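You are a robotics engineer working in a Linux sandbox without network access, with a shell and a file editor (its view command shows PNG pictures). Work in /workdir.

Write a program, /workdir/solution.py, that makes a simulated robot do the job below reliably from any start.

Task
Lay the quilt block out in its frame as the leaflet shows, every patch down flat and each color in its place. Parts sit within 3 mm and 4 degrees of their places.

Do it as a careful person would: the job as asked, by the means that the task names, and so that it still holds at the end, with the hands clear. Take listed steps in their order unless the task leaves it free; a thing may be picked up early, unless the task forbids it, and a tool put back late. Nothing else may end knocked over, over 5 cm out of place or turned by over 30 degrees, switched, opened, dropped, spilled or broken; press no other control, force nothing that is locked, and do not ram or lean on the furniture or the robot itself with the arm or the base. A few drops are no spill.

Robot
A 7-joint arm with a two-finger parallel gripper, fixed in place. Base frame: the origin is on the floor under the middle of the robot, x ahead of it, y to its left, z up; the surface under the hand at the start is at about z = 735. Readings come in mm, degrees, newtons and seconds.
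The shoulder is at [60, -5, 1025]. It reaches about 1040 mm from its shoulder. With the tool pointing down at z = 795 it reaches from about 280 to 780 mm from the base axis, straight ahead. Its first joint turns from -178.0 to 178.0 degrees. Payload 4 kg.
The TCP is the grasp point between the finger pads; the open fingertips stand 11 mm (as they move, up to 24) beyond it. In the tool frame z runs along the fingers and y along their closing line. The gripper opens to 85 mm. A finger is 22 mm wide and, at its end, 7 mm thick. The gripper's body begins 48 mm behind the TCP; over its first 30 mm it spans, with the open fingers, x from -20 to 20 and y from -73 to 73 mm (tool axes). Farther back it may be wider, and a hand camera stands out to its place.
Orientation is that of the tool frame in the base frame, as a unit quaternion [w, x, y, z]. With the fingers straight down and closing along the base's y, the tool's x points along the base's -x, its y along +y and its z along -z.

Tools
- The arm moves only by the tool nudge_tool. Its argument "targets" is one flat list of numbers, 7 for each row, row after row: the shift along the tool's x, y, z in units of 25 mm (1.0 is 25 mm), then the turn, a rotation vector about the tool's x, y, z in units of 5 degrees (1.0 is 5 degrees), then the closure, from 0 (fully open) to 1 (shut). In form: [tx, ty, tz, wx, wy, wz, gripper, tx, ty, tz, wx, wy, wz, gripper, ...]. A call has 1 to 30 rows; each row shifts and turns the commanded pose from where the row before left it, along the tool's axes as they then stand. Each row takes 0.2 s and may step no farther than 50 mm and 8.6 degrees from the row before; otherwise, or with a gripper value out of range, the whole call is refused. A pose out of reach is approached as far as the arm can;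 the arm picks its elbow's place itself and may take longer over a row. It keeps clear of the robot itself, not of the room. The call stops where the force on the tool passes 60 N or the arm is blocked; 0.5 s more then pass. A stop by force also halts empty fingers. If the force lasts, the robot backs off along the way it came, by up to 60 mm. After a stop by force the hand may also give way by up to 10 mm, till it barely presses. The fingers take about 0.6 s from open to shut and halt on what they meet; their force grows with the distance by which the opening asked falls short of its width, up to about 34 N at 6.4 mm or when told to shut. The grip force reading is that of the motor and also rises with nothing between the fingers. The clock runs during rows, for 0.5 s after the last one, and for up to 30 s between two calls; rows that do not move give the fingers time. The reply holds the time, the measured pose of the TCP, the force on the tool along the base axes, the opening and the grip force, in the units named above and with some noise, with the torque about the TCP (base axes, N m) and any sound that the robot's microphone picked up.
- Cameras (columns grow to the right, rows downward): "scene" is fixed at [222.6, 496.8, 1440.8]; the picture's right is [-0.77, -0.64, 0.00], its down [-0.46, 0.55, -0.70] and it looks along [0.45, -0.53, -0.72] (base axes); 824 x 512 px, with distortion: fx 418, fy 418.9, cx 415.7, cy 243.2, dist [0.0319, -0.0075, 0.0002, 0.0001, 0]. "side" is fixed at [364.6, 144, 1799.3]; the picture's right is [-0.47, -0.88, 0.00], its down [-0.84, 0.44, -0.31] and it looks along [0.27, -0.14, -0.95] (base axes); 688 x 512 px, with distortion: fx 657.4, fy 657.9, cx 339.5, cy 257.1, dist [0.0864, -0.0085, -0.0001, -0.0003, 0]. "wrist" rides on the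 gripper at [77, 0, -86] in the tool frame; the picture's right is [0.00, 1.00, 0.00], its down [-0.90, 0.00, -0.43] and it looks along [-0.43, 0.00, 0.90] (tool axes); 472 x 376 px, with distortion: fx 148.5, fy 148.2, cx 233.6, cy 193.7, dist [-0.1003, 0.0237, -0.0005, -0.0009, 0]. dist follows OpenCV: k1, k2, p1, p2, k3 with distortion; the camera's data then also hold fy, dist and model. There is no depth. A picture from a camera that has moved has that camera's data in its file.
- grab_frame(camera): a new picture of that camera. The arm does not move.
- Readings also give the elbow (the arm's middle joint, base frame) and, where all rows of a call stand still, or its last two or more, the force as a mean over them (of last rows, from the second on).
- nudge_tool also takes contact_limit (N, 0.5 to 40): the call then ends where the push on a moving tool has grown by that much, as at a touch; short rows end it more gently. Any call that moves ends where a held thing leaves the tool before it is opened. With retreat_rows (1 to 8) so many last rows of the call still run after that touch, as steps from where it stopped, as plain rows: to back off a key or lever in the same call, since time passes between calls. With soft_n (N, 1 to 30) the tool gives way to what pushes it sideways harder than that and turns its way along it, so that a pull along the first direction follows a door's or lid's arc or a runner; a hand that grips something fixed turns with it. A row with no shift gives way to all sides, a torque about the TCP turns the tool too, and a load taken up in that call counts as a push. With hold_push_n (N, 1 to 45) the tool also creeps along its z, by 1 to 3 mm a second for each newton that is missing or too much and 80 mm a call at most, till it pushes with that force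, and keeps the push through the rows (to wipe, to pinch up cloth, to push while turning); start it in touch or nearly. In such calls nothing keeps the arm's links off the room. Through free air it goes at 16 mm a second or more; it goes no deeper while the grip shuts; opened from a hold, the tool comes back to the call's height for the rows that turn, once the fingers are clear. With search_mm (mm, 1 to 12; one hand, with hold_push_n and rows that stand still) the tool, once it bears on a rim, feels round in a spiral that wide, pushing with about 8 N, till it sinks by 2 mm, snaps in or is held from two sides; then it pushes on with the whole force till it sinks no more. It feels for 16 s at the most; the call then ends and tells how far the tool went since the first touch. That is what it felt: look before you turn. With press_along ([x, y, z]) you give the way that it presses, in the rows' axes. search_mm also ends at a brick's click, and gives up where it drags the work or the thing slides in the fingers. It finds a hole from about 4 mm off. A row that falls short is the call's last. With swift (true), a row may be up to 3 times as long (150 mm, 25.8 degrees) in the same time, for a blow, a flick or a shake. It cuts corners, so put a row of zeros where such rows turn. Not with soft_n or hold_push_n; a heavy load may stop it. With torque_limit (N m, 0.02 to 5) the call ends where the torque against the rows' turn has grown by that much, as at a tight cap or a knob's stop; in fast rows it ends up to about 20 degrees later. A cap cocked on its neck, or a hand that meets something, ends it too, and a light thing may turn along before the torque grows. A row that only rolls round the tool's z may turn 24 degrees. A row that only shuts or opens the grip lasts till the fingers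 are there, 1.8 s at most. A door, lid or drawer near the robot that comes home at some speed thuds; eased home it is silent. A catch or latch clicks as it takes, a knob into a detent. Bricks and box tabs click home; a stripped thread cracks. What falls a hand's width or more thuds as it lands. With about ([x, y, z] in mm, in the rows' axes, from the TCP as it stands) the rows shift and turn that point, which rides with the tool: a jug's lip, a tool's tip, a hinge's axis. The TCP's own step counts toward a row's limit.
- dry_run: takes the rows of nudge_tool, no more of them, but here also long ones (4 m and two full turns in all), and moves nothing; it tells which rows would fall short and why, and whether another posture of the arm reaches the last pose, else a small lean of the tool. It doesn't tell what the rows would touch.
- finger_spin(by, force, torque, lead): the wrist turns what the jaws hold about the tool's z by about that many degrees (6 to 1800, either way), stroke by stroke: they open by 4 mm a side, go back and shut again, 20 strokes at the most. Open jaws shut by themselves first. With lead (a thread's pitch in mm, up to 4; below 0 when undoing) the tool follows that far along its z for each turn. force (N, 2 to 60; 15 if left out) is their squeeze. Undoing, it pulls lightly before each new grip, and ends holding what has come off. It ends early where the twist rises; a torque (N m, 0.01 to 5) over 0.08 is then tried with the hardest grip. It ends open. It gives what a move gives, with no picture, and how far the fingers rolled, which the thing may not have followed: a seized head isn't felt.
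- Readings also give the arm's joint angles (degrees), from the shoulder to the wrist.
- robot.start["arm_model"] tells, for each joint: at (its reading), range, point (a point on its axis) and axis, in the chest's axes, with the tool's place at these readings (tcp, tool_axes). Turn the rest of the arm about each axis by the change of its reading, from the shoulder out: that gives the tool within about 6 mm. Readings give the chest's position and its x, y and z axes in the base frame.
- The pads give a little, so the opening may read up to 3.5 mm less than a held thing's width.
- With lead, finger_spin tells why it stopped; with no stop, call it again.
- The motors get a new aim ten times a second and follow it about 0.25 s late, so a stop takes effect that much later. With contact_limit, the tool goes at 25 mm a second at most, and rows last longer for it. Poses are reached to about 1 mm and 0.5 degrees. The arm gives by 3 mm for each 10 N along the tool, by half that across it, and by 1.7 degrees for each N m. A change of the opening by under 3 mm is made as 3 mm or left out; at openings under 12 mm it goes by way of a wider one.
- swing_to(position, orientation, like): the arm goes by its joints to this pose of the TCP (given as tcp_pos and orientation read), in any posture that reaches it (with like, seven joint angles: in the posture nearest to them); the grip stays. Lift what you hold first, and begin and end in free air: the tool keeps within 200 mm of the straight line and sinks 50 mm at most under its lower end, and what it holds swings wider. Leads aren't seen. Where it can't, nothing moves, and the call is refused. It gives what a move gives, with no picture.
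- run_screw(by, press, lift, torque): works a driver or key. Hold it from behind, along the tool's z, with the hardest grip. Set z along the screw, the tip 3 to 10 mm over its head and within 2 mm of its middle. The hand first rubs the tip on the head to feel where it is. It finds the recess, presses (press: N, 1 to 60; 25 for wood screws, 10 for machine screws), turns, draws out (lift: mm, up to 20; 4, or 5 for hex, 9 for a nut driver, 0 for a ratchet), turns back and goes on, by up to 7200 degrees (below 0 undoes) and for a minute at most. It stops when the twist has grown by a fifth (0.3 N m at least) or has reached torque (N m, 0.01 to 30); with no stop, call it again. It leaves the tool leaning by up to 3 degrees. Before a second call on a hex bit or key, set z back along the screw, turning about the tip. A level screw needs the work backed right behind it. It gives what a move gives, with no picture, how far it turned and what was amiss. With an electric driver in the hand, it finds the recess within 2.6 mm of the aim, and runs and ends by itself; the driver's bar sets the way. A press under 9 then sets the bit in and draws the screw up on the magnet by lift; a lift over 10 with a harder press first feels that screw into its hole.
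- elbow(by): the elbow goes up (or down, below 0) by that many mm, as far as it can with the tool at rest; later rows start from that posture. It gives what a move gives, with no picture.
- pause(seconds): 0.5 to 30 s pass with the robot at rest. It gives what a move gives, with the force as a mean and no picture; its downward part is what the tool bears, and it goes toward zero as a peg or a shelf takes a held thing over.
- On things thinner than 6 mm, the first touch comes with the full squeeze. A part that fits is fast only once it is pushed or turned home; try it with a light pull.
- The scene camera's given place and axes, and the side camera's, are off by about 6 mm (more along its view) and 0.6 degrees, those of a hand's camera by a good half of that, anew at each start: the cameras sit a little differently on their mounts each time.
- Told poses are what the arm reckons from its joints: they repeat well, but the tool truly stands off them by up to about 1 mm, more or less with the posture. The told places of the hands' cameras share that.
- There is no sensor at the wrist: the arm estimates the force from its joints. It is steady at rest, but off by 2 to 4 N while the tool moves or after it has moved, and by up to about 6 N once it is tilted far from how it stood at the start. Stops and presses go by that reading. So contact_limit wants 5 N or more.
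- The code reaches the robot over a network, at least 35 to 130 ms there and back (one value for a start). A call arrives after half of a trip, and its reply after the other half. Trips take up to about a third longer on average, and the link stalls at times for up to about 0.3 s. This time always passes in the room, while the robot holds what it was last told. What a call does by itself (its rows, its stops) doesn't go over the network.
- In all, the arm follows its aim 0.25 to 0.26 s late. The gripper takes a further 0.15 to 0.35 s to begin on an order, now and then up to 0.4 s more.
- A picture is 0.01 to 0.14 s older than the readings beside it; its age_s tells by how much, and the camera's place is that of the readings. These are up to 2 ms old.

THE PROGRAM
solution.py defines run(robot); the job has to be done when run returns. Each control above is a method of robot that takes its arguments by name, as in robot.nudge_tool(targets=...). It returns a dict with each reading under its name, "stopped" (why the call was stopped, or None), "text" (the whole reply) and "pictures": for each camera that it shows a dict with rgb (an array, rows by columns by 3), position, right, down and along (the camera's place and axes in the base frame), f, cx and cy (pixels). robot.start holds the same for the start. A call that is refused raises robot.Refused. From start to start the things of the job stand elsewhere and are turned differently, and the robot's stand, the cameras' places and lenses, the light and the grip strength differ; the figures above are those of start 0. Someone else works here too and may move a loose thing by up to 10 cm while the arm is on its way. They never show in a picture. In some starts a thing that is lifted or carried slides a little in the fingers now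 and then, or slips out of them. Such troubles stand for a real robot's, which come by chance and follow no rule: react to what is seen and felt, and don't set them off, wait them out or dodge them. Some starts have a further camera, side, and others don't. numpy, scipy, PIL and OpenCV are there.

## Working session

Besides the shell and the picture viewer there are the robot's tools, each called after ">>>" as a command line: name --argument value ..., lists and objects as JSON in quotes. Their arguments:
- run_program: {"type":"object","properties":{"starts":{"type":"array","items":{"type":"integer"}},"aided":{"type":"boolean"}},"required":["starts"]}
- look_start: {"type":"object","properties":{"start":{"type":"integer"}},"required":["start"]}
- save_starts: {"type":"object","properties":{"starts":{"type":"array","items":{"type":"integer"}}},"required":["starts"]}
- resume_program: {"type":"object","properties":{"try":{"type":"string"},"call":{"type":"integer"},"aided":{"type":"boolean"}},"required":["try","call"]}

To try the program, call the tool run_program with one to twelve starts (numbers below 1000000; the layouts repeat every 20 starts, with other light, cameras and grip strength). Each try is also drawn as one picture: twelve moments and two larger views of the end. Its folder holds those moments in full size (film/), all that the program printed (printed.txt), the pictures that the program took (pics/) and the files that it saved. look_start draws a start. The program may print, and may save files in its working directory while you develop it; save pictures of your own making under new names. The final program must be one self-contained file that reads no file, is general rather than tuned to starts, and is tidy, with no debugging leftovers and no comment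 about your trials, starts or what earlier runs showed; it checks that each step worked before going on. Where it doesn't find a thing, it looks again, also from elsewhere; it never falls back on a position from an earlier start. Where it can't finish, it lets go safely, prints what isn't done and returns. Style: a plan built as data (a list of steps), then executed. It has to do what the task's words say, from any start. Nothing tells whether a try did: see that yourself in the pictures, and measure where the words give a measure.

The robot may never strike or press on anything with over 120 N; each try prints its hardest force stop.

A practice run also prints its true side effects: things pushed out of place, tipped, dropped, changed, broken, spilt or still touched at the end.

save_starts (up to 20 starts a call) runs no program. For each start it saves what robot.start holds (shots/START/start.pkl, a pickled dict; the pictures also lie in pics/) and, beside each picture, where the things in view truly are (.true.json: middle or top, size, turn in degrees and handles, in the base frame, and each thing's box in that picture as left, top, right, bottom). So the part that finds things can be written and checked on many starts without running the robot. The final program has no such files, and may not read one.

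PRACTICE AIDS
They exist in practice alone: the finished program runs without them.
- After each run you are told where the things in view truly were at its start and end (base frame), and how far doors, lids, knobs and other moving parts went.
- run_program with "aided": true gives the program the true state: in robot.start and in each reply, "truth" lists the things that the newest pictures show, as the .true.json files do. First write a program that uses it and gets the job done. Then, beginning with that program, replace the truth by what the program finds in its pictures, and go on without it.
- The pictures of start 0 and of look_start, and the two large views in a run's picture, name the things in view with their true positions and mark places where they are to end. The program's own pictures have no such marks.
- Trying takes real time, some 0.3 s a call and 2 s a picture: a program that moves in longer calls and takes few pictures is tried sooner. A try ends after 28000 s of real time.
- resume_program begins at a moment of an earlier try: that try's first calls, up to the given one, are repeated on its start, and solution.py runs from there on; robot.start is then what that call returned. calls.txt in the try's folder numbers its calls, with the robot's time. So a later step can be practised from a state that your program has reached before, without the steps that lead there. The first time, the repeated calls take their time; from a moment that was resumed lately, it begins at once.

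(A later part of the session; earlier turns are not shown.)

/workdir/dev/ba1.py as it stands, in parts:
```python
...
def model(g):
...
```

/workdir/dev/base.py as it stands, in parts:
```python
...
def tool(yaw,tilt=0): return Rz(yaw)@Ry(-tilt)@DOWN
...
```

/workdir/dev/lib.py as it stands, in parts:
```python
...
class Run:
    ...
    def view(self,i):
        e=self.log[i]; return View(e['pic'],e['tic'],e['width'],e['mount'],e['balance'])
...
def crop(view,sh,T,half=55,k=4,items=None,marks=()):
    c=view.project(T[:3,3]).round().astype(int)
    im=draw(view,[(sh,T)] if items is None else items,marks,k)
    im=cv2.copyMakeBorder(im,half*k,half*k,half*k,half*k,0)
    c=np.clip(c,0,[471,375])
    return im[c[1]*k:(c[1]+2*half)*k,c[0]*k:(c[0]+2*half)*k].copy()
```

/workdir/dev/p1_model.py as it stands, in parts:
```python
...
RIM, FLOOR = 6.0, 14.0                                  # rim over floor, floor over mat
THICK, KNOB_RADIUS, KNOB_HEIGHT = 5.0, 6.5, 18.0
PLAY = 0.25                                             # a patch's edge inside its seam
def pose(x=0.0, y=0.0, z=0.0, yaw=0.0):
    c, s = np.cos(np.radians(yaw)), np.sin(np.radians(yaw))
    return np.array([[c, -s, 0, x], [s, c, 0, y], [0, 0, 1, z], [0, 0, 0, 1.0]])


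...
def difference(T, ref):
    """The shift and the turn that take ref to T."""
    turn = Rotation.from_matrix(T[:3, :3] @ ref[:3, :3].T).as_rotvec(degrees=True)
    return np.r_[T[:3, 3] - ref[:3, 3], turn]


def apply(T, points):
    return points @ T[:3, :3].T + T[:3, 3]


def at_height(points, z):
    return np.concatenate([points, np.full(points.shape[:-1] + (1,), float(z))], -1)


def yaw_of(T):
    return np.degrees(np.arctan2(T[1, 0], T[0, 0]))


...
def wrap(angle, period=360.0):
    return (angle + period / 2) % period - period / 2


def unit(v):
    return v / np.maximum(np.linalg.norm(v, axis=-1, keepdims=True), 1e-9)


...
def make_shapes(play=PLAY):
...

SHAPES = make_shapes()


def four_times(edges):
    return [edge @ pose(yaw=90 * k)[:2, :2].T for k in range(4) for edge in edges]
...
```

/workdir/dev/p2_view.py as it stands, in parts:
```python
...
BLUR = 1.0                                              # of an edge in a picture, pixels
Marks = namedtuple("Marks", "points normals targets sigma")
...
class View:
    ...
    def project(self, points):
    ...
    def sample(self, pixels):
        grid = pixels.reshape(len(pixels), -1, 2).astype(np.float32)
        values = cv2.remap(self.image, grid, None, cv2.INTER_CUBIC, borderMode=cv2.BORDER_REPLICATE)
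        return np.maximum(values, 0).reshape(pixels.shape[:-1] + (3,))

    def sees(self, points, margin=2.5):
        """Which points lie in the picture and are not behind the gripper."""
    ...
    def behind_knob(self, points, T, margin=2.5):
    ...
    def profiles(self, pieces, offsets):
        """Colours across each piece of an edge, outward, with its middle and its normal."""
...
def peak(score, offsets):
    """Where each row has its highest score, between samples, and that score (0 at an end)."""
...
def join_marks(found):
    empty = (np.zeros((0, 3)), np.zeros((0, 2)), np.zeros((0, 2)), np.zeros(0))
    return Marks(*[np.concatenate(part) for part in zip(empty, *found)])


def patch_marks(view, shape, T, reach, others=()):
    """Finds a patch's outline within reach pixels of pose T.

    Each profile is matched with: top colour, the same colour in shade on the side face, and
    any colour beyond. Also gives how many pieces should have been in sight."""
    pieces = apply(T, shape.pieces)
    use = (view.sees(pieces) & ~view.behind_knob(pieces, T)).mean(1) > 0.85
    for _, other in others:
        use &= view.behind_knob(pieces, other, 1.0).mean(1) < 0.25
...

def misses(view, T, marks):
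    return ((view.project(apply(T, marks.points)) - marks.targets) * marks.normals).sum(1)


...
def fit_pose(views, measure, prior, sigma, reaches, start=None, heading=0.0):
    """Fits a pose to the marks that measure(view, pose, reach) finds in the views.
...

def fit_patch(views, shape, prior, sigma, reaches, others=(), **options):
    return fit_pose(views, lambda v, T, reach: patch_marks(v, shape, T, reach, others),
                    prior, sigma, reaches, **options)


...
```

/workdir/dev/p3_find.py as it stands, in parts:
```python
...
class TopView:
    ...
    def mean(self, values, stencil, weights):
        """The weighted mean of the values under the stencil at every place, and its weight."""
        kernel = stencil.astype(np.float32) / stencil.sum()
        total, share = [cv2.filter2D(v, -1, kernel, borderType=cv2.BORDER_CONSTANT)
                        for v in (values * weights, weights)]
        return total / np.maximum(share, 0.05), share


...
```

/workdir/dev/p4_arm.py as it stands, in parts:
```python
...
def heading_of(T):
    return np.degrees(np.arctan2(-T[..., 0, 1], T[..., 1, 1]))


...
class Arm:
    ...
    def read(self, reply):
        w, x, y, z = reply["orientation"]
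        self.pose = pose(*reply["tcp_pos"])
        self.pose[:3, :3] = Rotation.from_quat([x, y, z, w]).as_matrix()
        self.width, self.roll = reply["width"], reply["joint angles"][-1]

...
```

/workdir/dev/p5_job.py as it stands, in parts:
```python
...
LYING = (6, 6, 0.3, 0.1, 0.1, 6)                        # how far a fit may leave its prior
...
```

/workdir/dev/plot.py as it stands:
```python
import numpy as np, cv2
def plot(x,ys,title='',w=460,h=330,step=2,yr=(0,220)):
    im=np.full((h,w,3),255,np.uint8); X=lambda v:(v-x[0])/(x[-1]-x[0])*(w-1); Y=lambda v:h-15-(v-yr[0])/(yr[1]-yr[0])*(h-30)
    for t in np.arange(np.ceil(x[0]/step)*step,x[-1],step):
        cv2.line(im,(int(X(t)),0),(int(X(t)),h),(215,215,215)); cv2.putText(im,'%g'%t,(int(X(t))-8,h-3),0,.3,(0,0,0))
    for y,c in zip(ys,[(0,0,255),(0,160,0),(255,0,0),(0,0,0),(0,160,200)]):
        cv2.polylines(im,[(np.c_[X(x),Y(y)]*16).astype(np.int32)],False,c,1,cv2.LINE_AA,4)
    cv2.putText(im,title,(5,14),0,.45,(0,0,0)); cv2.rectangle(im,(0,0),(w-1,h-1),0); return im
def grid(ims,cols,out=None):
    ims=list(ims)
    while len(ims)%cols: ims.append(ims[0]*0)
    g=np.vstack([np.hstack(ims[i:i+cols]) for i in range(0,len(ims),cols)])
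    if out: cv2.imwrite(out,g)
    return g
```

View /workdir/v/a.png

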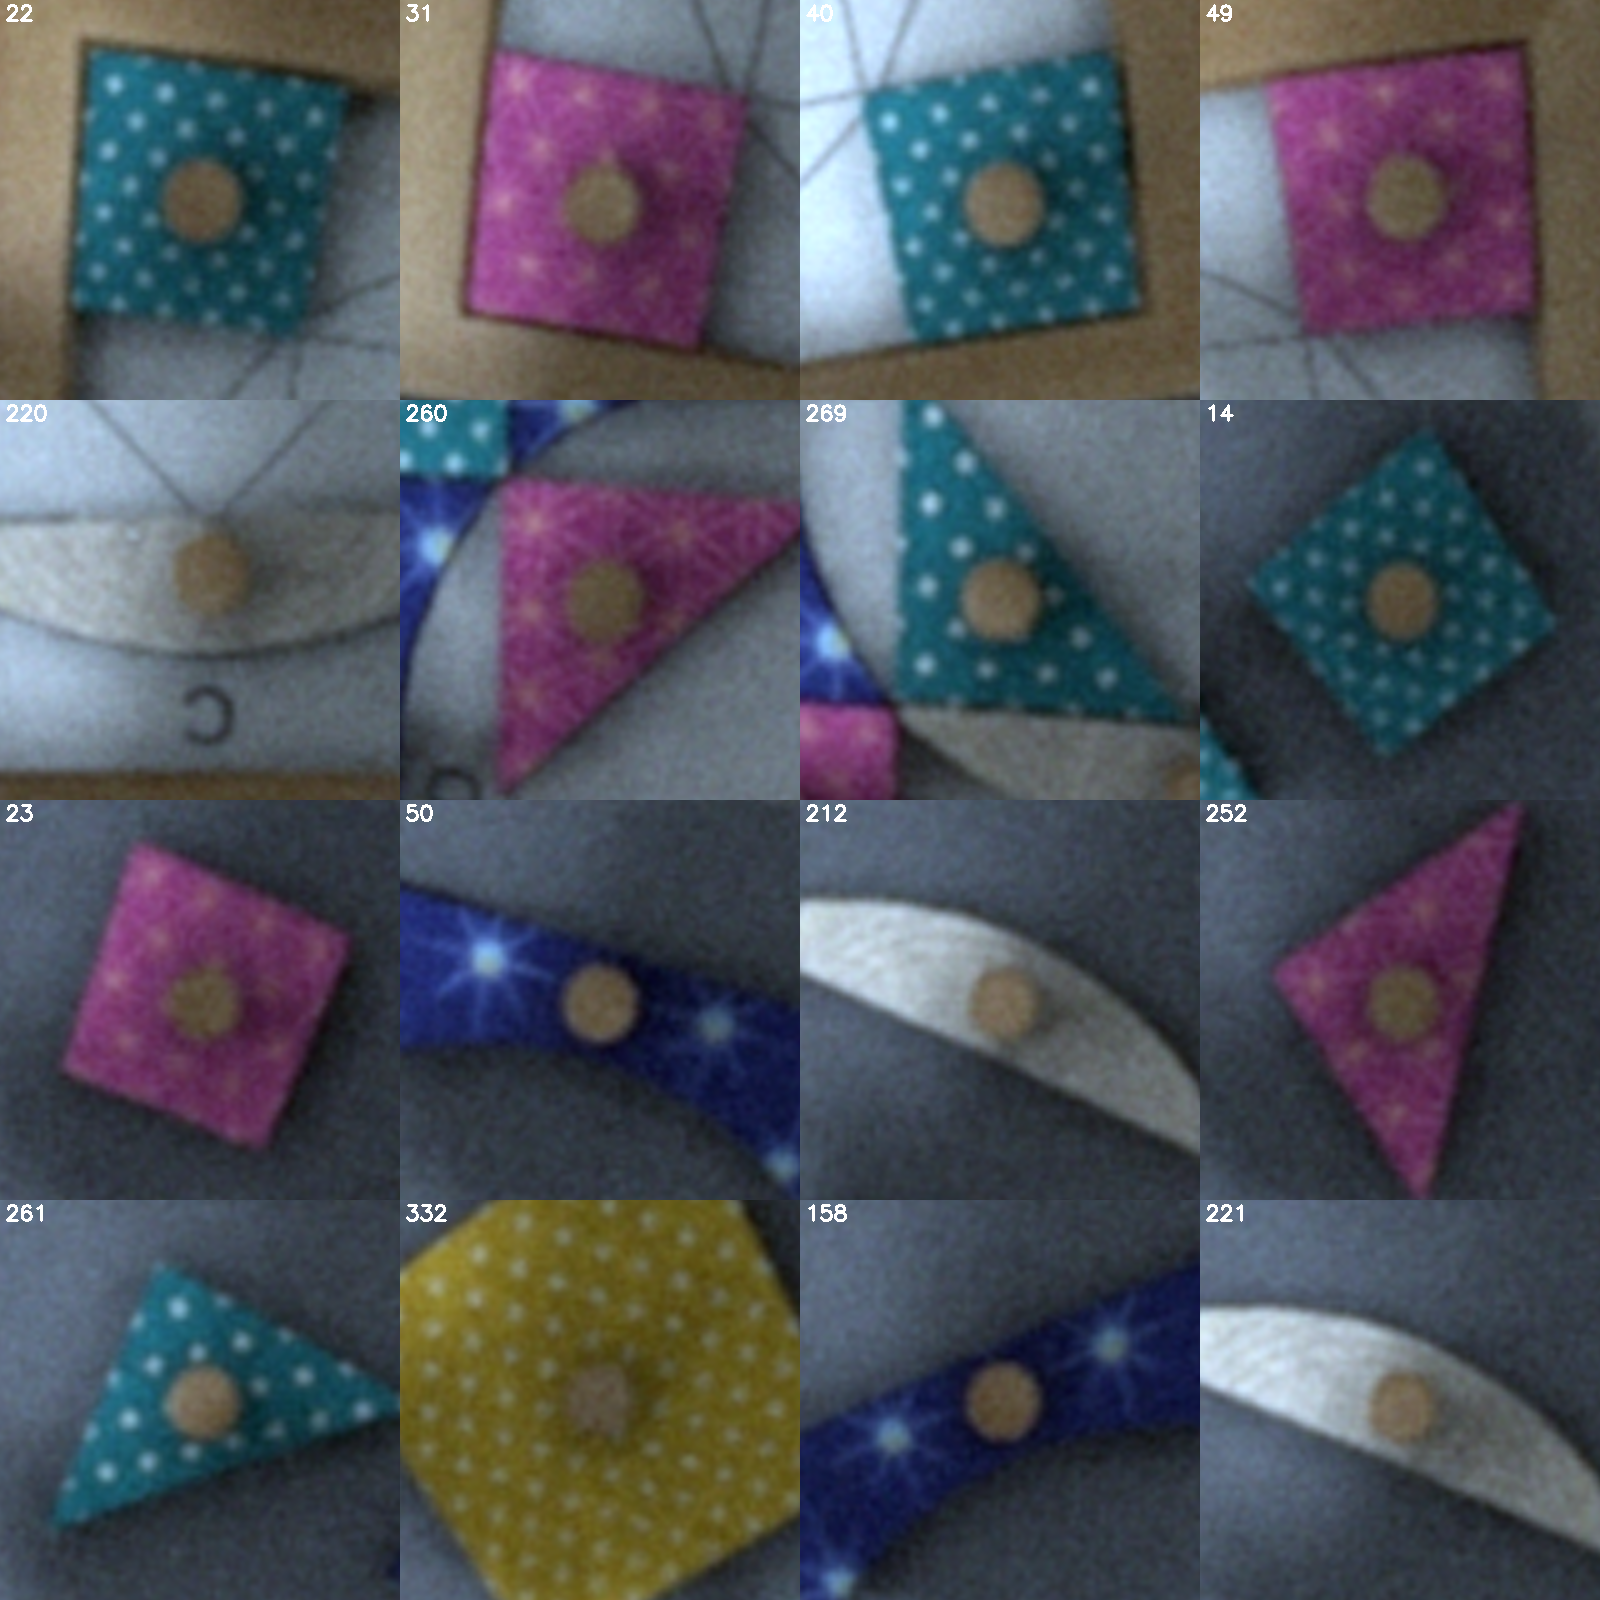

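```bash
cd /workdir/dev; python3 - <<'E'
import re
s=open('p1_model.py').read()
s=s.replace('''SHAPES = make_shapes()
''','''SHAPES = make_shapes()
ROUND = np.linspace(0, 2 * np.pi, 90, endpoint=False).reshape(10, 9)
KNOB_EDGE = at_height(KNOB_RADIUS * np.stack([np.cos(ROUND), np.sin(ROUND)], -1), KNOB_HEIGHT)
''')
open('p1_model.py','w').write(s)
s=open('p2_view.py').read()
a=s.index('def patch_marks'); b=s.index('def misses')
s=s[:a]+'''MUTE = 0.75  # DEV


def edge_marks(view, model, T, depth, reach, colour):
    """Finds these pieces of the edge of a top face within reach pixels of pose T.

    Each profile is matched with: the top's colour, the same in shade on a side face of that
    depth, and any colour beyond, whose brightness counts little as shadows and gaps change it."""
    if not len(model):
        return join_marks([])
    pieces = apply(T, model)
    offsets = np.arange(-reach - 4, reach + 8.1, 0.5)
    colours, middles, normals = view.profiles(pieces, offsets)
    foot = view.project(pieces[:, 4] - depth * T[:3, 2])
    side = np.clip(((foot - middles) * normals).sum(1), 0, 5)[:, None, None, None]
    shifts = np.arange(-reach, reach + 0.1, 0.25)
    shades = np.linspace(0.2, 1.0, 5)
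    s = (offsets - shifts[:, None])[None, :, None]
    window = ndtr(s + 3.0) * ndtr(side + 3.0 - s)
    beyond = ndtr((s - side) / BLUR)
    top = 1 - ndtr(s / BLUR)
    own = top + shades[:, None] * (1 - top - beyond)
    window, beyond = np.broadcast_to(window, own.shape), np.broadcast_to(beyond, own.shape)
    aa, ab, bb = [(window * u * v).sum(-1)[..., None] for u, v in ((own, own), (own, beyond), (beyond, beyond))]
    ay, by, y = [(window * u) @ colours[:, None] for u in (own, beyond, 1.0)]
    inner, outer = (bb * ay - ab * by) / (aa * bb - ab * ab), (aa * by - ab * ay) / (aa * bb - ab * ab)
    ground = unit(by + 4 * bb)

    def product(u, v):
        return (u * v).sum(-1) - MUTE * (u * ground).sum(-1) * (v * ground).sum(-1)

    yy = (window * ((colours ** 2).sum(-1)[:, None, None] - MUTE * (ground @ colours[:, None].swapaxes(2, 3)) ** 2)).sum(-1)
    misfit = yy - product(inner, ay) - product(outer, by)
    spread = yy - product(y, y) / window.sum(-1)
    off_hue = np.linalg.norm(unit(inner + 4) - unit(colour + 4), axis=-1)
    cost = np.log((misfit + FLOORN) / (spread + FLOORN)) + ((shades - 0.55) / 0.8) ** 2 + (off_hue / 0.12) ** 2
    where, height, inside = peak(-cost.min(2), shifts)
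    good = inside & (height > 0.7)
    sigma = 0.25 + 0.05 * side.ravel() + 0.6 * np.exp(-np.maximum(height, 0))
    return Marks(model[good, 4], normals[good], (middles + normals * where[:, None])[good], sigma[good])
FLOORN = 60  # DEV


def colour_at(view, points, use):
    return np.median(view.sample(view.project(points))[use], axis=0) if use.any() else np.ones(3)


def outline_marks(view, shape, T, reach, others=()):
    """The marks of a patch's outline, and how many should have been in sight."""
    pieces = apply(T, shape.pieces)
    use = (view.sees(pieces) & ~view.behind_knob(pieces, T)).mean(1) > 0.85
    for _, other in others:
        use &= view.behind_knob(pieces, other, 1.0).mean(1) < 0.25
    inside = pieces - 4.0 * np.cross(unit(pieces[:, -1] - pieces[:, 0]), T[:3, 2])[:, None]
    colour = colour_at(view, inside, view.sees(inside) & ~view.behind_knob(inside, T))
    return edge_marks(view, shape.pieces[use], T, THICK, reach, colour), use.sum()


def knob_marks(view, T, reach):
    """The marks of a knob's top where little of its side shows, and how many were looked for."""
    pieces = apply(T, KNOB_EDGE)
    outward = unit(pieces[:, 4] - apply(T, np.array([0, 0, KNOB_HEIGHT])))
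    use = view.sees(pieces).all(1) & ((unit(view.eye - pieces[:, 4]) * outward).sum(1) < 0.15)
    inside = apply(T, KNOB_EDGE * [0.4, 0.4, 1])
    return edge_marks(view, KNOB_EDGE[use], T, KNOB_HEIGHT, reach, colour_at(view, inside, view.sees(inside))), use.sum()


def patch_marks(view, shape, T, reach, others=(), knob=True):
    marks, expected = outline_marks(view, shape, T, reach, others)
    if not knob:
        return marks, expected
    top, more = knob_marks(view, T, reach)
    return join_marks([marks, top._replace(sigma=0.6 * top.sigma)]), expected + more


'''+s[b:]
s=s.replace('''def fit_patch(views, shape, prior, sigma, reaches, others=(), **options):
    return fit_pose(views, lambda v, T, reach: patch_marks(v, shape, T, reach, others),''','''def fit_patch(views, shape, prior, sigma, reaches, others=(), knob=True, **options):
    return fit_pose(views, lambda v, T, reach: patch_marks(v, shape, T, reach, others, knob),''')
open('p2_view.py','w').write(s)
E
cat > t8.py <<'E'
import lib
from lib import *
R=Run('004')
for i in (3,6,14,50,212):
    v=R.view(i); print(i,R.log[i]['balance'],np.median(v.image[30:150].reshape(-1,3),0))
pk=[14, 23, 32, 41, 50, 83, 158, 212, 221, 252, 261, 270, 300, 332]
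ck=[22, 31, 40, 49, 220, 260, 269]
for mute,fl in ((0,60),(0.75,40),(0.9,30),(0.97,20)):
  lib.MUTE=mute; lib.FLOORN=fl; print('MUTE',mute)
  for i in pk+ck:
    f=[f for f in R.fits if f['sigma']==LYING and i in f['ids']][-1]; sh=SHAPES[f['shape']]; T=f['fit'][0]
    v=R.view(i)
    k=fit_pose([v],knob_marks,T,(6,6,.01,.01,.01,.01),(6,3,2)); m,n=knob_marks(v,k.pose,2); r=misses(v,k.pose,m)
    e=fit_patch([v],sh,k.pose,LYING,(3,2),knob=False); m2,n2=outline_marks(v,sh,e.pose,2); r2=misses(v,e.pose,m2)
    s='%3d %-13s knob n%2d/%2d r %5.2f sd %.2f | edge n%2d/%2d r %5.2f sd %.2f d %s'%(i,sh.name,len(r),n,-r.mean(),r.std(),len(r2),n2,-r2.mean(),r2.std(),difference(e.pose,k.pose)[[0,1,5]])
    if i in pk:
        T0=k.pose@pose(yaw=wrap(yaw_of(e.pose)-yaw_of(k.pose)))
        for j in (1,2):
            w=R.view(i+j); h=heading_of(w.tool); ax=pose(yaw=-h)[:3,:3]; P=T0.copy()
            if j==2:
                g=np.linalg.inv(w.tool)@P; g[1,3]=0; P=w.tool@g
            g=fit_patch([w],sh,P,(3,3,.01,.01,.01,4),(3,2),knob=False); d=difference(g.pose,P)
            s+=' | %s %5.2f n%2d'%((ax@d[:3])[:2],d[5],g.count)
    print(s)
E
python3 t8.py 2>&1 | grep -v Warn
```

```text
3 [1. 1. 1.] [85. 79. 71.]
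6 [0.81 0.98 1.21] [ 99.55  99.54 115.4 ]
14 [0.81 0.98 1.21] [75.27 85.88 93.53]
50 [0.81 0.98 1.21] [72.03 82.95 97.18]
212 [0.81 0.98 1.21] [67.18 78.07 92.32]
MUTE 0
 14 corner square knob n10/10 r -0.83 sd 0.55 | edge n12/12 r  0.22 sd 0.16 d [ 0.28 -0.39  0.11] | [-0.48 -0.1 ] -0.34 n12 | [-1.4   0.34] -0.59 n 5
 23 corner square knob n10/10 r -0.72 sd 0.31 | edge n12/12 r  0.16 sd 0.08 d [-0.1  -0.34 -0.22] | [-0.22 -0.59]  0.73 n 8 | [-0.4   0.23]  1.26 n 5
 32 corner square knob n10/10 r -0.71 sd 0.40 | edge n12/12 r  0.23 sd 0.18 d [ 0.17 -0.53 -0.17] | [-0.47 -0.52] -0.24 n11 | [-1.31  0.51]  0.34 n 5
 41 corner square knob n10/10 r -0.68 sd 0.56 | edge n12/12 r  0.15 sd 0.10 d [-0.38 -0.91 -0.32] | [0.43 0.36]  0.44 n 8 | [-0.06  0.12] -0.68 n 4
 50 arch          knob n10/10 r -0.23 sd 0.11 | edge n22/27 r  0.00 sd 0.47 d [-0.07  0.21  0.33] | [-0.24 -0.2 ] -0.66 n18 | [ 0.04 -0.04] -0.15 n10
 83 arch          knob n10/10 r -0.33 sd 0.08 | edge n26/27 r  0.02 sd 0.39 d [0.07 0.02 0.05] | [-0.72 -0.17] -0.63 n17 | [ 1.46 -0.23]  2.08 n 9
158 arch          knob n10/10 r -0.35 sd 0.15 | edge n25/27 r  0.12 sd 0.25 d [ 0.25 -0.27 -0.08] | [-0.19 -0.21]  0.16 n23 | [-0.98 -0.08] -0.63 n 9
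212 curve         knob n 8/10 r -0.72 sd 0.69 | edge n21/21 r  0.19 sd 0.15 d [ 0.15 -0.02  0.02] | [ 0.36 -0.9 ] -1.21 n16 | [-0.16 -0.07]  0.09 n10
221 curve         knob n 8/10 r  0.08 sd 0.65 | edge n21/21 r  0.14 sd 0.16 d [-0.04  0.4  -0.  ] | [-0.06 -1.74]  0.07 n15 | [-0.47 -0.3 ] -0.13 n 9
252 triangle      knob n 9/10 r -0.66 sd 0.47 | edge n17/17 r  0.04 sd 0.09 d [ 0.3   0.01 -0.08] | [-0.18 -0.41]  0.13 n17 | [-0.5   0.04]  0.05 n 7
261 triangle      knob n 9/10 r -0.49 sd 0.51 | edge n17/17 r -0.04 sd 0.18 d [ 0.71  0.06 -0.19] | [-0.03 -0.85]  0.26 n16 | [-0.12 -0.99] -0.95 n 6
270 triangle      knob n10/10 r -0.63 sd 0.19 | edge n17/17 r  0.08 sd 0.10 d [ 0.33 -0.2  -0.12] | [-0.25 -0.47]  0.17 n12 | [-1.13  0.42]  1.48 n 5
300 triangle      knob n10/10 r -0.65 sd 0.40 | edge n17/17 r  0.08 sd 0.25 d [-0.05 -0.8  -0.09] | [0.25 0.05]  0.40 n11 | [ 0.5 -0.1] -0.22 n 4
332 large square  knob n 7/10 r -0.56 sd 0.61 | edge n28/28 r -0.00 sd 0.11 d [-0.11 -1.01 -0.03] | [-0.76 -0.08]  0.06 n17 | [-0.7  -0.01]  0.09 n16
 22 corner square knob n10/10 r -0.76 sd 0.51 | edge n11/12 r  0.22 sd 0.62 d [ 0.05  0.05 -0.06]
 31 corner square knob n10/10 r -0.74 sd 0.45 | edge n11/12 r -0.10 sd 0.37 d [ 0.78 -0.88  0.01]
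 40 corner square knob n10/10 r -0.81 sd 0.55 | edge n12/12 r -0.14 sd 0.27 d [ 0.82 -0.24  0.01]
 49 corner square knob n10/10 r -0.76 sd 0.46 | edge n12/12 r -0.18 sd 0.40 d [-0.82  0.12 -0.01]
220 curve         knob n 9/10 r  0.29 sd 0.46 | edge n17/21 r  0.45 sd 0.50 d [0.37 3.27 0.5 ]
260 triangle      knob n10/10 r -0.75 sd 0.44 | edge n16/17 r -0.22 sd 0.19 d [ 0.56  0.48 -0.02]
269 triangle      knob n10/10 r -0.88 sd 0.36 | edge n17/17 r  0.36 sd 0.20 d [-0.64 -0.43 -0.  ]
MUTE 0.75
 14 corner square knob n10/10 r -0.69 sd 0.33 | edge n12/12 r  0.21 sd 0.17 d [ 0.21 -0.25  0.04] | [-0.45 -0.3 ] -0.11 n12 | [-1.2   0.25] -0.58 n 5
 23 corner square knob n10/10 r -0.62 sd 0.24 | edge n12/12 r  0.22 sd 0.07 d [-0.06 -0.14 -0.17] | [-0.33 -0.72]  0.74 n 8 | [-0.53  0.11]  1.14 n 5
 32 corner square knob n10/10 r -0.57 sd 0.26 | edge n12/12 r  0.23 sd 0.16 d [ 0.18 -0.26 -0.33] | [-0.39 -0.71] -0.04 n11 | [-1.09  0.37]  0.34 n 5
 41 corner square knob n10/10 r -0.60 sd 0.40 | edge n12/12 r  0.18 sd 0.09 d [-0.3  -0.62 -0.3 ] | [0.13 0.15]  1.12 n 8 | [-0.22  0.22] -0.07 n 4
 50 arch          knob n10/10 r -0.25 sd 0.11 | edge n27/27 r  0.16 sd 0.48 d [-0.14  0.04  0.24] | [-0.28 -0.26] -0.53 n20 | [-0.03 -0.06] -0.05 n10
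 83 arch          knob n10/10 r -0.32 sd 0.07 | edge n26/27 r  0.05 sd 0.30 d [-0.05  0.02  0.18] | [-0.62 -0.25] -0.44 n20 | [-0.87 -0.12] -0.80 n 9
158 arch          knob n10/10 r -0.36 sd 0.14 | edge n27/27 r  0.13 sd 0.31 d [ 0.09 -0.15  0.06] | [-0.25 -0.41]  0.07 n24 | [-0.72 -0.13] -0.30 n10
212 curve         knob n 9/10 r -0.77 sd 0.54 | edge n21/21 r  0.19 sd 0.15 d [-0.17 -0.06  0.02] | [-0.4   0.41] -0.14 n18 | [-0.48 -0.08]  0.08 n11
221 curve         knob n 7/10 r -0.23 sd 0.31 | edge n21/21 r  0.14 sd 0.15 d [ 0.03  0.35 -0.  ] | [-0.12 -1.76]  0.09 n15 | [-0.56 -0.35] -0.12 n10
252 triangle      knob n10/10 r -0.64 sd 0.37 | edge n17/17 r  0.13 sd 0.08 d [ 0.16  0.01 -0.11] | [ 0.09 -0.38]  0.07 n17 | [-0.61  0.2 ]  0.05 n 7
261 triangle      knob n10/10 r -0.53 sd 0.47 | edge n17/17 r -0.00 sd 0.16 d [ 0.48 -0.26 -0.19] | [ 0.04 -0.5 ]  0.17 n16 | [-0.01 -0.84] -0.71 n 6
270 triangle      knob n10/10 r -0.54 sd 0.13 | edge n17/17 r  0.14 sd 0.08 d [ 0.18 -0.11 -0.1 ] | [-0.23 -0.43]  0.03 n12 | [-1.33  0.24]  0.96 n 5
300 triangle      knob n10/10 r -0.55 sd 0.34 | edge n17/17 r  0.12 sd 0.16 d [-0.14 -0.57 -0.18] | [ 0.41 -0.14] -0.25 n12 | [ 0.39 -0.34] -0.74 n 5
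332 large square  knob n 9/10 r -0.67 sd 0.42 | edge n28/28 r  0.01 sd 0.09 d [ 0.58 -0.21 -0.07] | [-0.69 -1.2 ] -0.04 n17 | [-0.58 -0.02]  0.06 n16
 22 corner square knob n10/10 r -0.62 sd 0.26 | edge n11/12 r  0.11 sd 0.19 d [0.16 0.03 0.42]
 31 corner square knob n10/10 r -0.76 sd 0.35 | edge n12/12 r -0.02 sd 0.13 d [ 0.57 -0.61 -0.16]
 40 corner square knob n10/10 r -0.65 sd 0.31 | edge n12/12 r  0.08 sd 0.14 d [ 0.42 -0.19  0.09]
 49 corner square knob n10/10 r -0.63 sd 0.25 | edge n12/12 r -0.05 sd 0.14 d [-0.5   0.07 -0.08]
220 curve         knob n10/10 r -0.37 sd 0.49 | edge n18/21 r  0.44 sd 0.48 d [0.24 3.01 0.57]
260 triangle      knob n10/10 r -0.60 sd 0.34 | edge n17/17 r -0.01 sd 0.14 d [0.43 0.36 0.01]
269 triangle      knob n10/10 r -0.67 sd 0.28 | edge n17/17 r  0.19 sd 0.13 d [-0.3  -0.34  0.11]
MUTE 0.9
 14 corner square knob n10/10 r -0.60 sd 0.22 | edge n12/12 r  0.21 sd 0.20 d [ 0.13 -0.21 -0.01] | [-0.4  -0.36] -0.06 n12 | [-1.06  0.21] -0.60 n 5
 23 corner square knob n10/10 r -0.59 sd 0.26 | edge n12/12 r  0.30 sd 0.09 d [ 0.07 -0.08 -0.17] | [-0.5  -0.59]  1.03 n 8 | [-0.69 -0.1 ]  0.85 n 5
 32 corner square knob n10/10 r -0.50 sd 0.19 | edge n12/12 r  0.21 sd 0.21 d [ 0.14 -0.2  -0.43] | [-0.31 -0.72] -0.01 n11 | [-0.92  0.26]  0.34 n 5
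 41 corner square knob n10/10 r -0.55 sd 0.34 | edge n12/12 r  0.23 sd 0.06 d [-0.22 -0.47 -0.31] | [0.02 0.16]  1.27 n 8 | [-0.21 -0.09] -0.03 n 5
 50 arch          knob n10/10 r -0.27 sd 0.12 | edge n27/27 r  0.13 sd 0.33 d [-0.08 -0.03  0.12] | [-0.35 -0.27] -0.35 n21 | [-0.02 -0.08]  0.16 n10
 83 arch          knob n10/10 r -0.32 sd 0.07 | edge n25/27 r  0.07 sd 0.28 d [-0.08  0.03  0.22] | [-0.57 -0.28] -0.35 n20 | [-0.62 -0.13] -0.49 n10
158 arch          knob n10/10 r -0.36 sd 0.13 | edge n27/27 r  0.11 sd 0.32 d [ 0.03 -0.09  0.13] | [-0.29 -0.48]  0.01 n24 | [-0.68 -0.14] -0.21 n10
212 curve         knob n10/10 r -0.72 sd 0.46 | edge n21/21 r  0.20 sd 0.15 d [0.25 0.07 0.03] | [-0.    0.56] -0.15 n18 | [-0.08 -0.07]  0.08 n11
221 curve         knob n10/10 r -0.75 sd 0.59 | edge n21/21 r  0.15 sd 0.15 d [ 0.47  0.3  -0.  ] | [-0.54 -1.68]  0.10 n15 | [-0.99 -0.21] -0.14 n10
252 triangle      knob n10/10 r -0.58 sd 0.27 | edge n17/17 r  0.24 sd 0.09 d [ 0.1   0.01 -0.15] | [ 0.13 -0.39]  0.03 n17 | [-0.76  0.46]  0.21 n 7
261 triangle      knob n10/10 r -0.45 sd 0.34 | edge n17/17 r  0.02 sd 0.15 d [ 0.36 -0.36 -0.22] | [ 0.12 -0.41]  0.15 n16 | [ 0.22 -0.75] -0.76 n 6
270 triangle      knob n10/10 r -0.49 sd 0.11 | edge n17/17 r  0.24 sd 0.07 d [ 0.14 -0.11 -0.05] | [-0.57 -0.31]  0.00 n12 | [-1.46  0.1 ]  0.65 n 5
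300 triangle      knob n10/10 r -0.49 sd 0.29 | edge n17/17 r  0.14 sd 0.13 d [-0.25 -0.44 -0.31] | [ 0.31 -0.28] -0.36 n12 | [ 0.42 -0.41] -0.62 n 5
332 large square  knob n10/10 r -0.76 sd 0.62 | edge n28/28 r  0.03 sd 0.10 d [ 0.67  0.1  -0.13] | [-0.62 -1.5 ] -0.08 n17 | [-0.44 -0.03]  0.05 n17
 22 corner square knob n10/10 r -0.56 sd 0.19 | edge n12/12 r  0.02 sd 0.37 d [0.22 0.08 0.72]
 31 corner square knob n10/10 r -0.72 sd 0.31 | edge n12/12 r  0.17 sd 0.07 d [ 0.43 -0.39 -0.17]
 40 corner square knob n10/10 r -0.59 sd 0.22 | edge n12/12 r  0.10 sd 0.10 d [ 0.17 -0.19  0.06]
 49 corner square knob n10/10 r -0.57 sd 0.22 | edge n12/12 r  0.15 sd 0.14 d [-0.4  -0.15 -0.28]
220 curve         knob n10/10 r -0.41 sd 0.31 | edge n18/21 r  0.46 sd 0.47 d [0.14 2.88 0.68]
260 triangle      knob n10/10 r -0.55 sd 0.32 | edge n17/17 r  0.17 sd 0.16 d [0.31 0.19 0.01]
269 triangle      knob n10/10 r -0.56 sd 0.25 | edge n17/17 r  0.05 sd 0.15 d [-0.17 -0.26  0.23]
MUTE 0.97
 14 corner square knob n10/10 r -0.55 sd 0.17 | edge n12/12 r  0.22 sd 0.23 d [ 0.05 -0.22 -0.09] | [-0.27 -0.34]  0.00 n12 | [-0.93  0.15] -0.56 n 5
 23 corner square knob n10/10 r -0.58 sd 0.27 | edge n12/12 r  0.45 sd 0.21 d [ 0.25 -0.02 -0.08] | [-0.66 -0.29]  0.99 n 8 | [-0.76 -0.4 ]  0.33 n 4
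 32 corner square knob n10/10 r -0.46 sd 0.16 | edge n11/12 r  0.21 sd 0.25 d [ 0.12 -0.21 -0.5 ] | [-0.34 -0.73] -0.02 n11 | [-0.74  0.22]  0.38 n 5
 41 corner square knob n10/10 r -0.51 sd 0.31 | edge n12/12 r  0.32 sd 0.10 d [-0.08 -0.38 -0.32] | [-0.16  0.42]  1.17 n 7 | [-0.3  -0.03] -0.15 n 4
 50 arch          knob n10/10 r -0.29 sd 0.15 | edge n27/27 r  0.13 sd 0.36 d [-0.01 -0.06  0.03] | [-0.39 -0.3 ] -0.18 n21 | [ 0.07 -0.09]  0.15 n10
 83 arch          knob n10/10 r -0.32 sd 0.09 | edge n25/27 r  0.14 sd 0.31 d [-0.12  0.03  0.27] | [-0.53 -0.28] -0.40 n20 | [-0.31 -0.15] -0.06 n10
158 arch          knob n10/10 r -0.37 sd 0.14 | edge n26/27 r  0.12 sd 0.33 d [-0.02 -0.05  0.17] | [-0.27 -0.51] -0.08 n24 | [-0.41 -0.17]  0.09 n10
212 curve         knob n10/10 r -0.65 sd 0.47 | edge n21/21 r  0.21 sd 0.15 d [0.35 0.36 0.04] | [0.03 0.77] -0.16 n18 | [-0.04 -0.05]  0.06 n11
221 curve         knob n10/10 r -0.67 sd 0.41 | edge n21/21 r  0.19 sd 0.14 d [ 0.62  0.33 -0.01] | [-0.73 -1.6 ]  0.09 n15 | [-1.1  -0.36] -0.16 n10
252 triangle      knob n10/10 r -0.54 sd 0.22 | edge n17/17 r  0.42 sd 0.15 d [ 0.06 -0.01 -0.19] | [ 0.1  -0.43] -0.20 n16 | [-0.96  0.81]  0.45 n 7
261 triangle      knob n10/10 r -0.42 sd 0.31 | edge n17/17 r  0.05 sd 0.13 d [ 0.27 -0.46 -0.4 ] | [ 0.19 -0.35]  0.24 n15 | [ 0.26 -0.5 ] -0.61 n 6
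270 triangle      knob n10/10 r -0.46 sd 0.11 | edge n17/17 r  0.41 sd 0.12 d [ 0.14 -0.22  0.05] | [-1.02 -0.12]  0.02 n12 | [-1.63  0.02]  0.32 n 5
300 triangle      knob n10/10 r -0.46 sd 0.26 | edge n17/17 r  0.16 sd 0.15 d [-0.34 -0.37 -0.45] | [ 0.28 -0.36] -0.35 n12 | [ 0.36 -0.44] -0.50 n 5
332 large square  knob n10/10 r -0.73 sd 0.63 | edge n28/28 r  0.05 sd 0.16 d [ 0.63  0.07 -0.24] | [-0.84 -1.41] -0.11 n17 | [-0.5  -0.03]  0.08 n17
 22 corner square knob n10/10 r -0.54 sd 0.16 | edge n12/12 r  0.07 sd 0.28 d [0.24 0.13 0.87]
 31 corner square knob n10/10 r -0.69 sd 0.31 | edge n12/12 r  0.34 sd 0.14 d [ 0.35 -0.28 -0.1 ]
 40 corner square knob n10/10 r -0.54 sd 0.17 | edge n12/12 r  0.06 sd 0.08 d [ 0.   -0.22  0.08]
 49 corner square knob n10/10 r -0.53 sd 0.22 | edge n12/12 r  0.23 sd 0.11 d [-0.31 -0.27 -0.44]
220 curve         knob n10/10 r -0.42 sd 0.25 | edge n21/21 r -0.14 sd 0.42 d [-0.41  0.05  3.33]
260 triangle      knob n10/10 r -0.53 sd 0.31 | edge n17/17 r  0.25 sd 0.15 d [ 0.25  0.08 -0.02]
269 triangle      knob n10/10 r -0.50 sd 0.23 | edge n17/17 r -0.08 sd 0.16 d [ 0.05 -0.12  0.31]
```

```bash
cd /workdir/dev; sed -i 's/KNOB_RADIUS, KNOB_HEIGHT = 5.0, 6.5, 18.0/KNOB_RADIUS, KNOB_HEIGHT = 5.0, 6.0, 18.0/' p1_model.py; cat > t9.py <<'E'
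import lib
from lib import *
R=Run('004')
pk=[14, 23, 32, 83, 221, 252, 270, 332]
ims=[]
off=np.arange(-8,10.1,.5)
for i in pk:
    f=[f for f in R.fits if f['sigma']==LYING and i in f['ids']][-1]; sh=SHAPES[f['shape']]; T=f['fit'][0]
    v=R.view(i); e=fit_patch([v],sh,T,LYING,(3,2),knob=False)
    for j in (0,2):
        w=R.view(i+j); P=e.pose
        if j==2: g=np.linalg.inv(w.tool)@P; g[1,3]=0; P=w.tool@g
        pieces=apply(P,sh.pieces); use=w.sees(pieces).all(1)
        c,m,n=w.profiles(pieces[use],off); side=((w.project(pieces[use,4]-[0,0,THICK])-m)*n).sum(1)
        k=np.argsort(-side)[:3] if j else np.argsort(-n[:,1])[-3:]
        y=c[k].mean(0)/w.picture['rgb'].mean()*90/R.log[i]['balance']
        ims.append(plot(off,y.T,'%d %s side %.1f'%(i+j,sh.name,side[k].mean()),w=400,h=260,yr=(0,y.max()*1.1)))
grid(ims,4,'/workdir/v/a.png')
E
python3 t9.py
```

```text
(no output)
```

View /workdir/v/a.png

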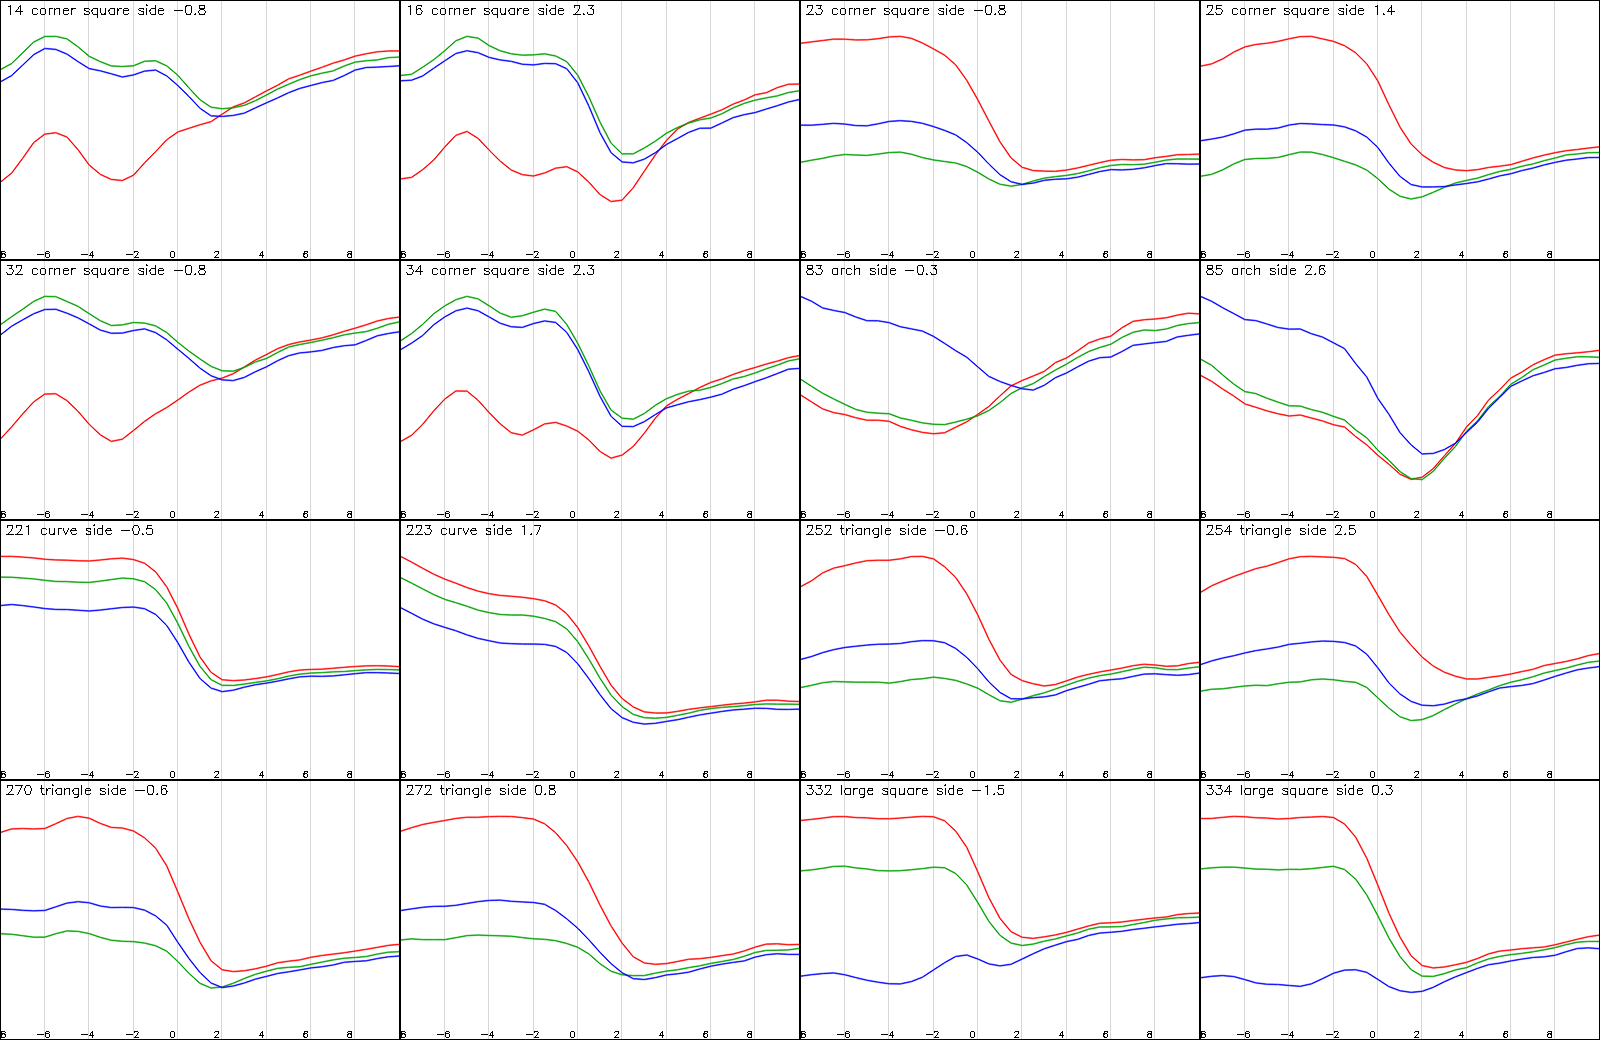

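```bash
cd /workdir/dev; cat > t10.py <<'E'
import lib
from lib import *
lib.MUTE=.9; lib.FLOORN=30
R=Run('004')
off=np.arange(-8,10.1,.5)
i=220; v=R.view(i); sh=SHAPES['curve']
f=[f for f in R.fits if f['sigma']==LYING and i in f['ids']][-1]; T=f['fit'][0]
k=fit_pose([v],knob_marks,T,(6,6,.01,.01,.01,.01),(6,3,2)).pose@pose(yaw=1.84)
e=fit_patch([v],sh,k,LYING,(3,2)); print(difference(e.pose,k),e[1:])
m,_=patch_marks(v,sh,k,3)
a=cv2.resize(crop(v,sh,k,80,5,marks=[m])[200:600],(1600,800))
pieces=apply(k,sh.pieces); c,mm,n=v.profiles(pieces,off)
ims=[plot(off,c[j].T,'%d'%j,w=320,h=200,yr=(0,c[j].max()*1.1)) for j in range(0,20,2)]
cv2.imwrite('/workdir/v/a.png',np.vstack([a,grid(ims,5)]))
E
python3 t10.py
```

```text
[-0.22 -0.04  0.13 -0.    0.04  1.09] (np.float64(0.8387096774193549), 26)
```

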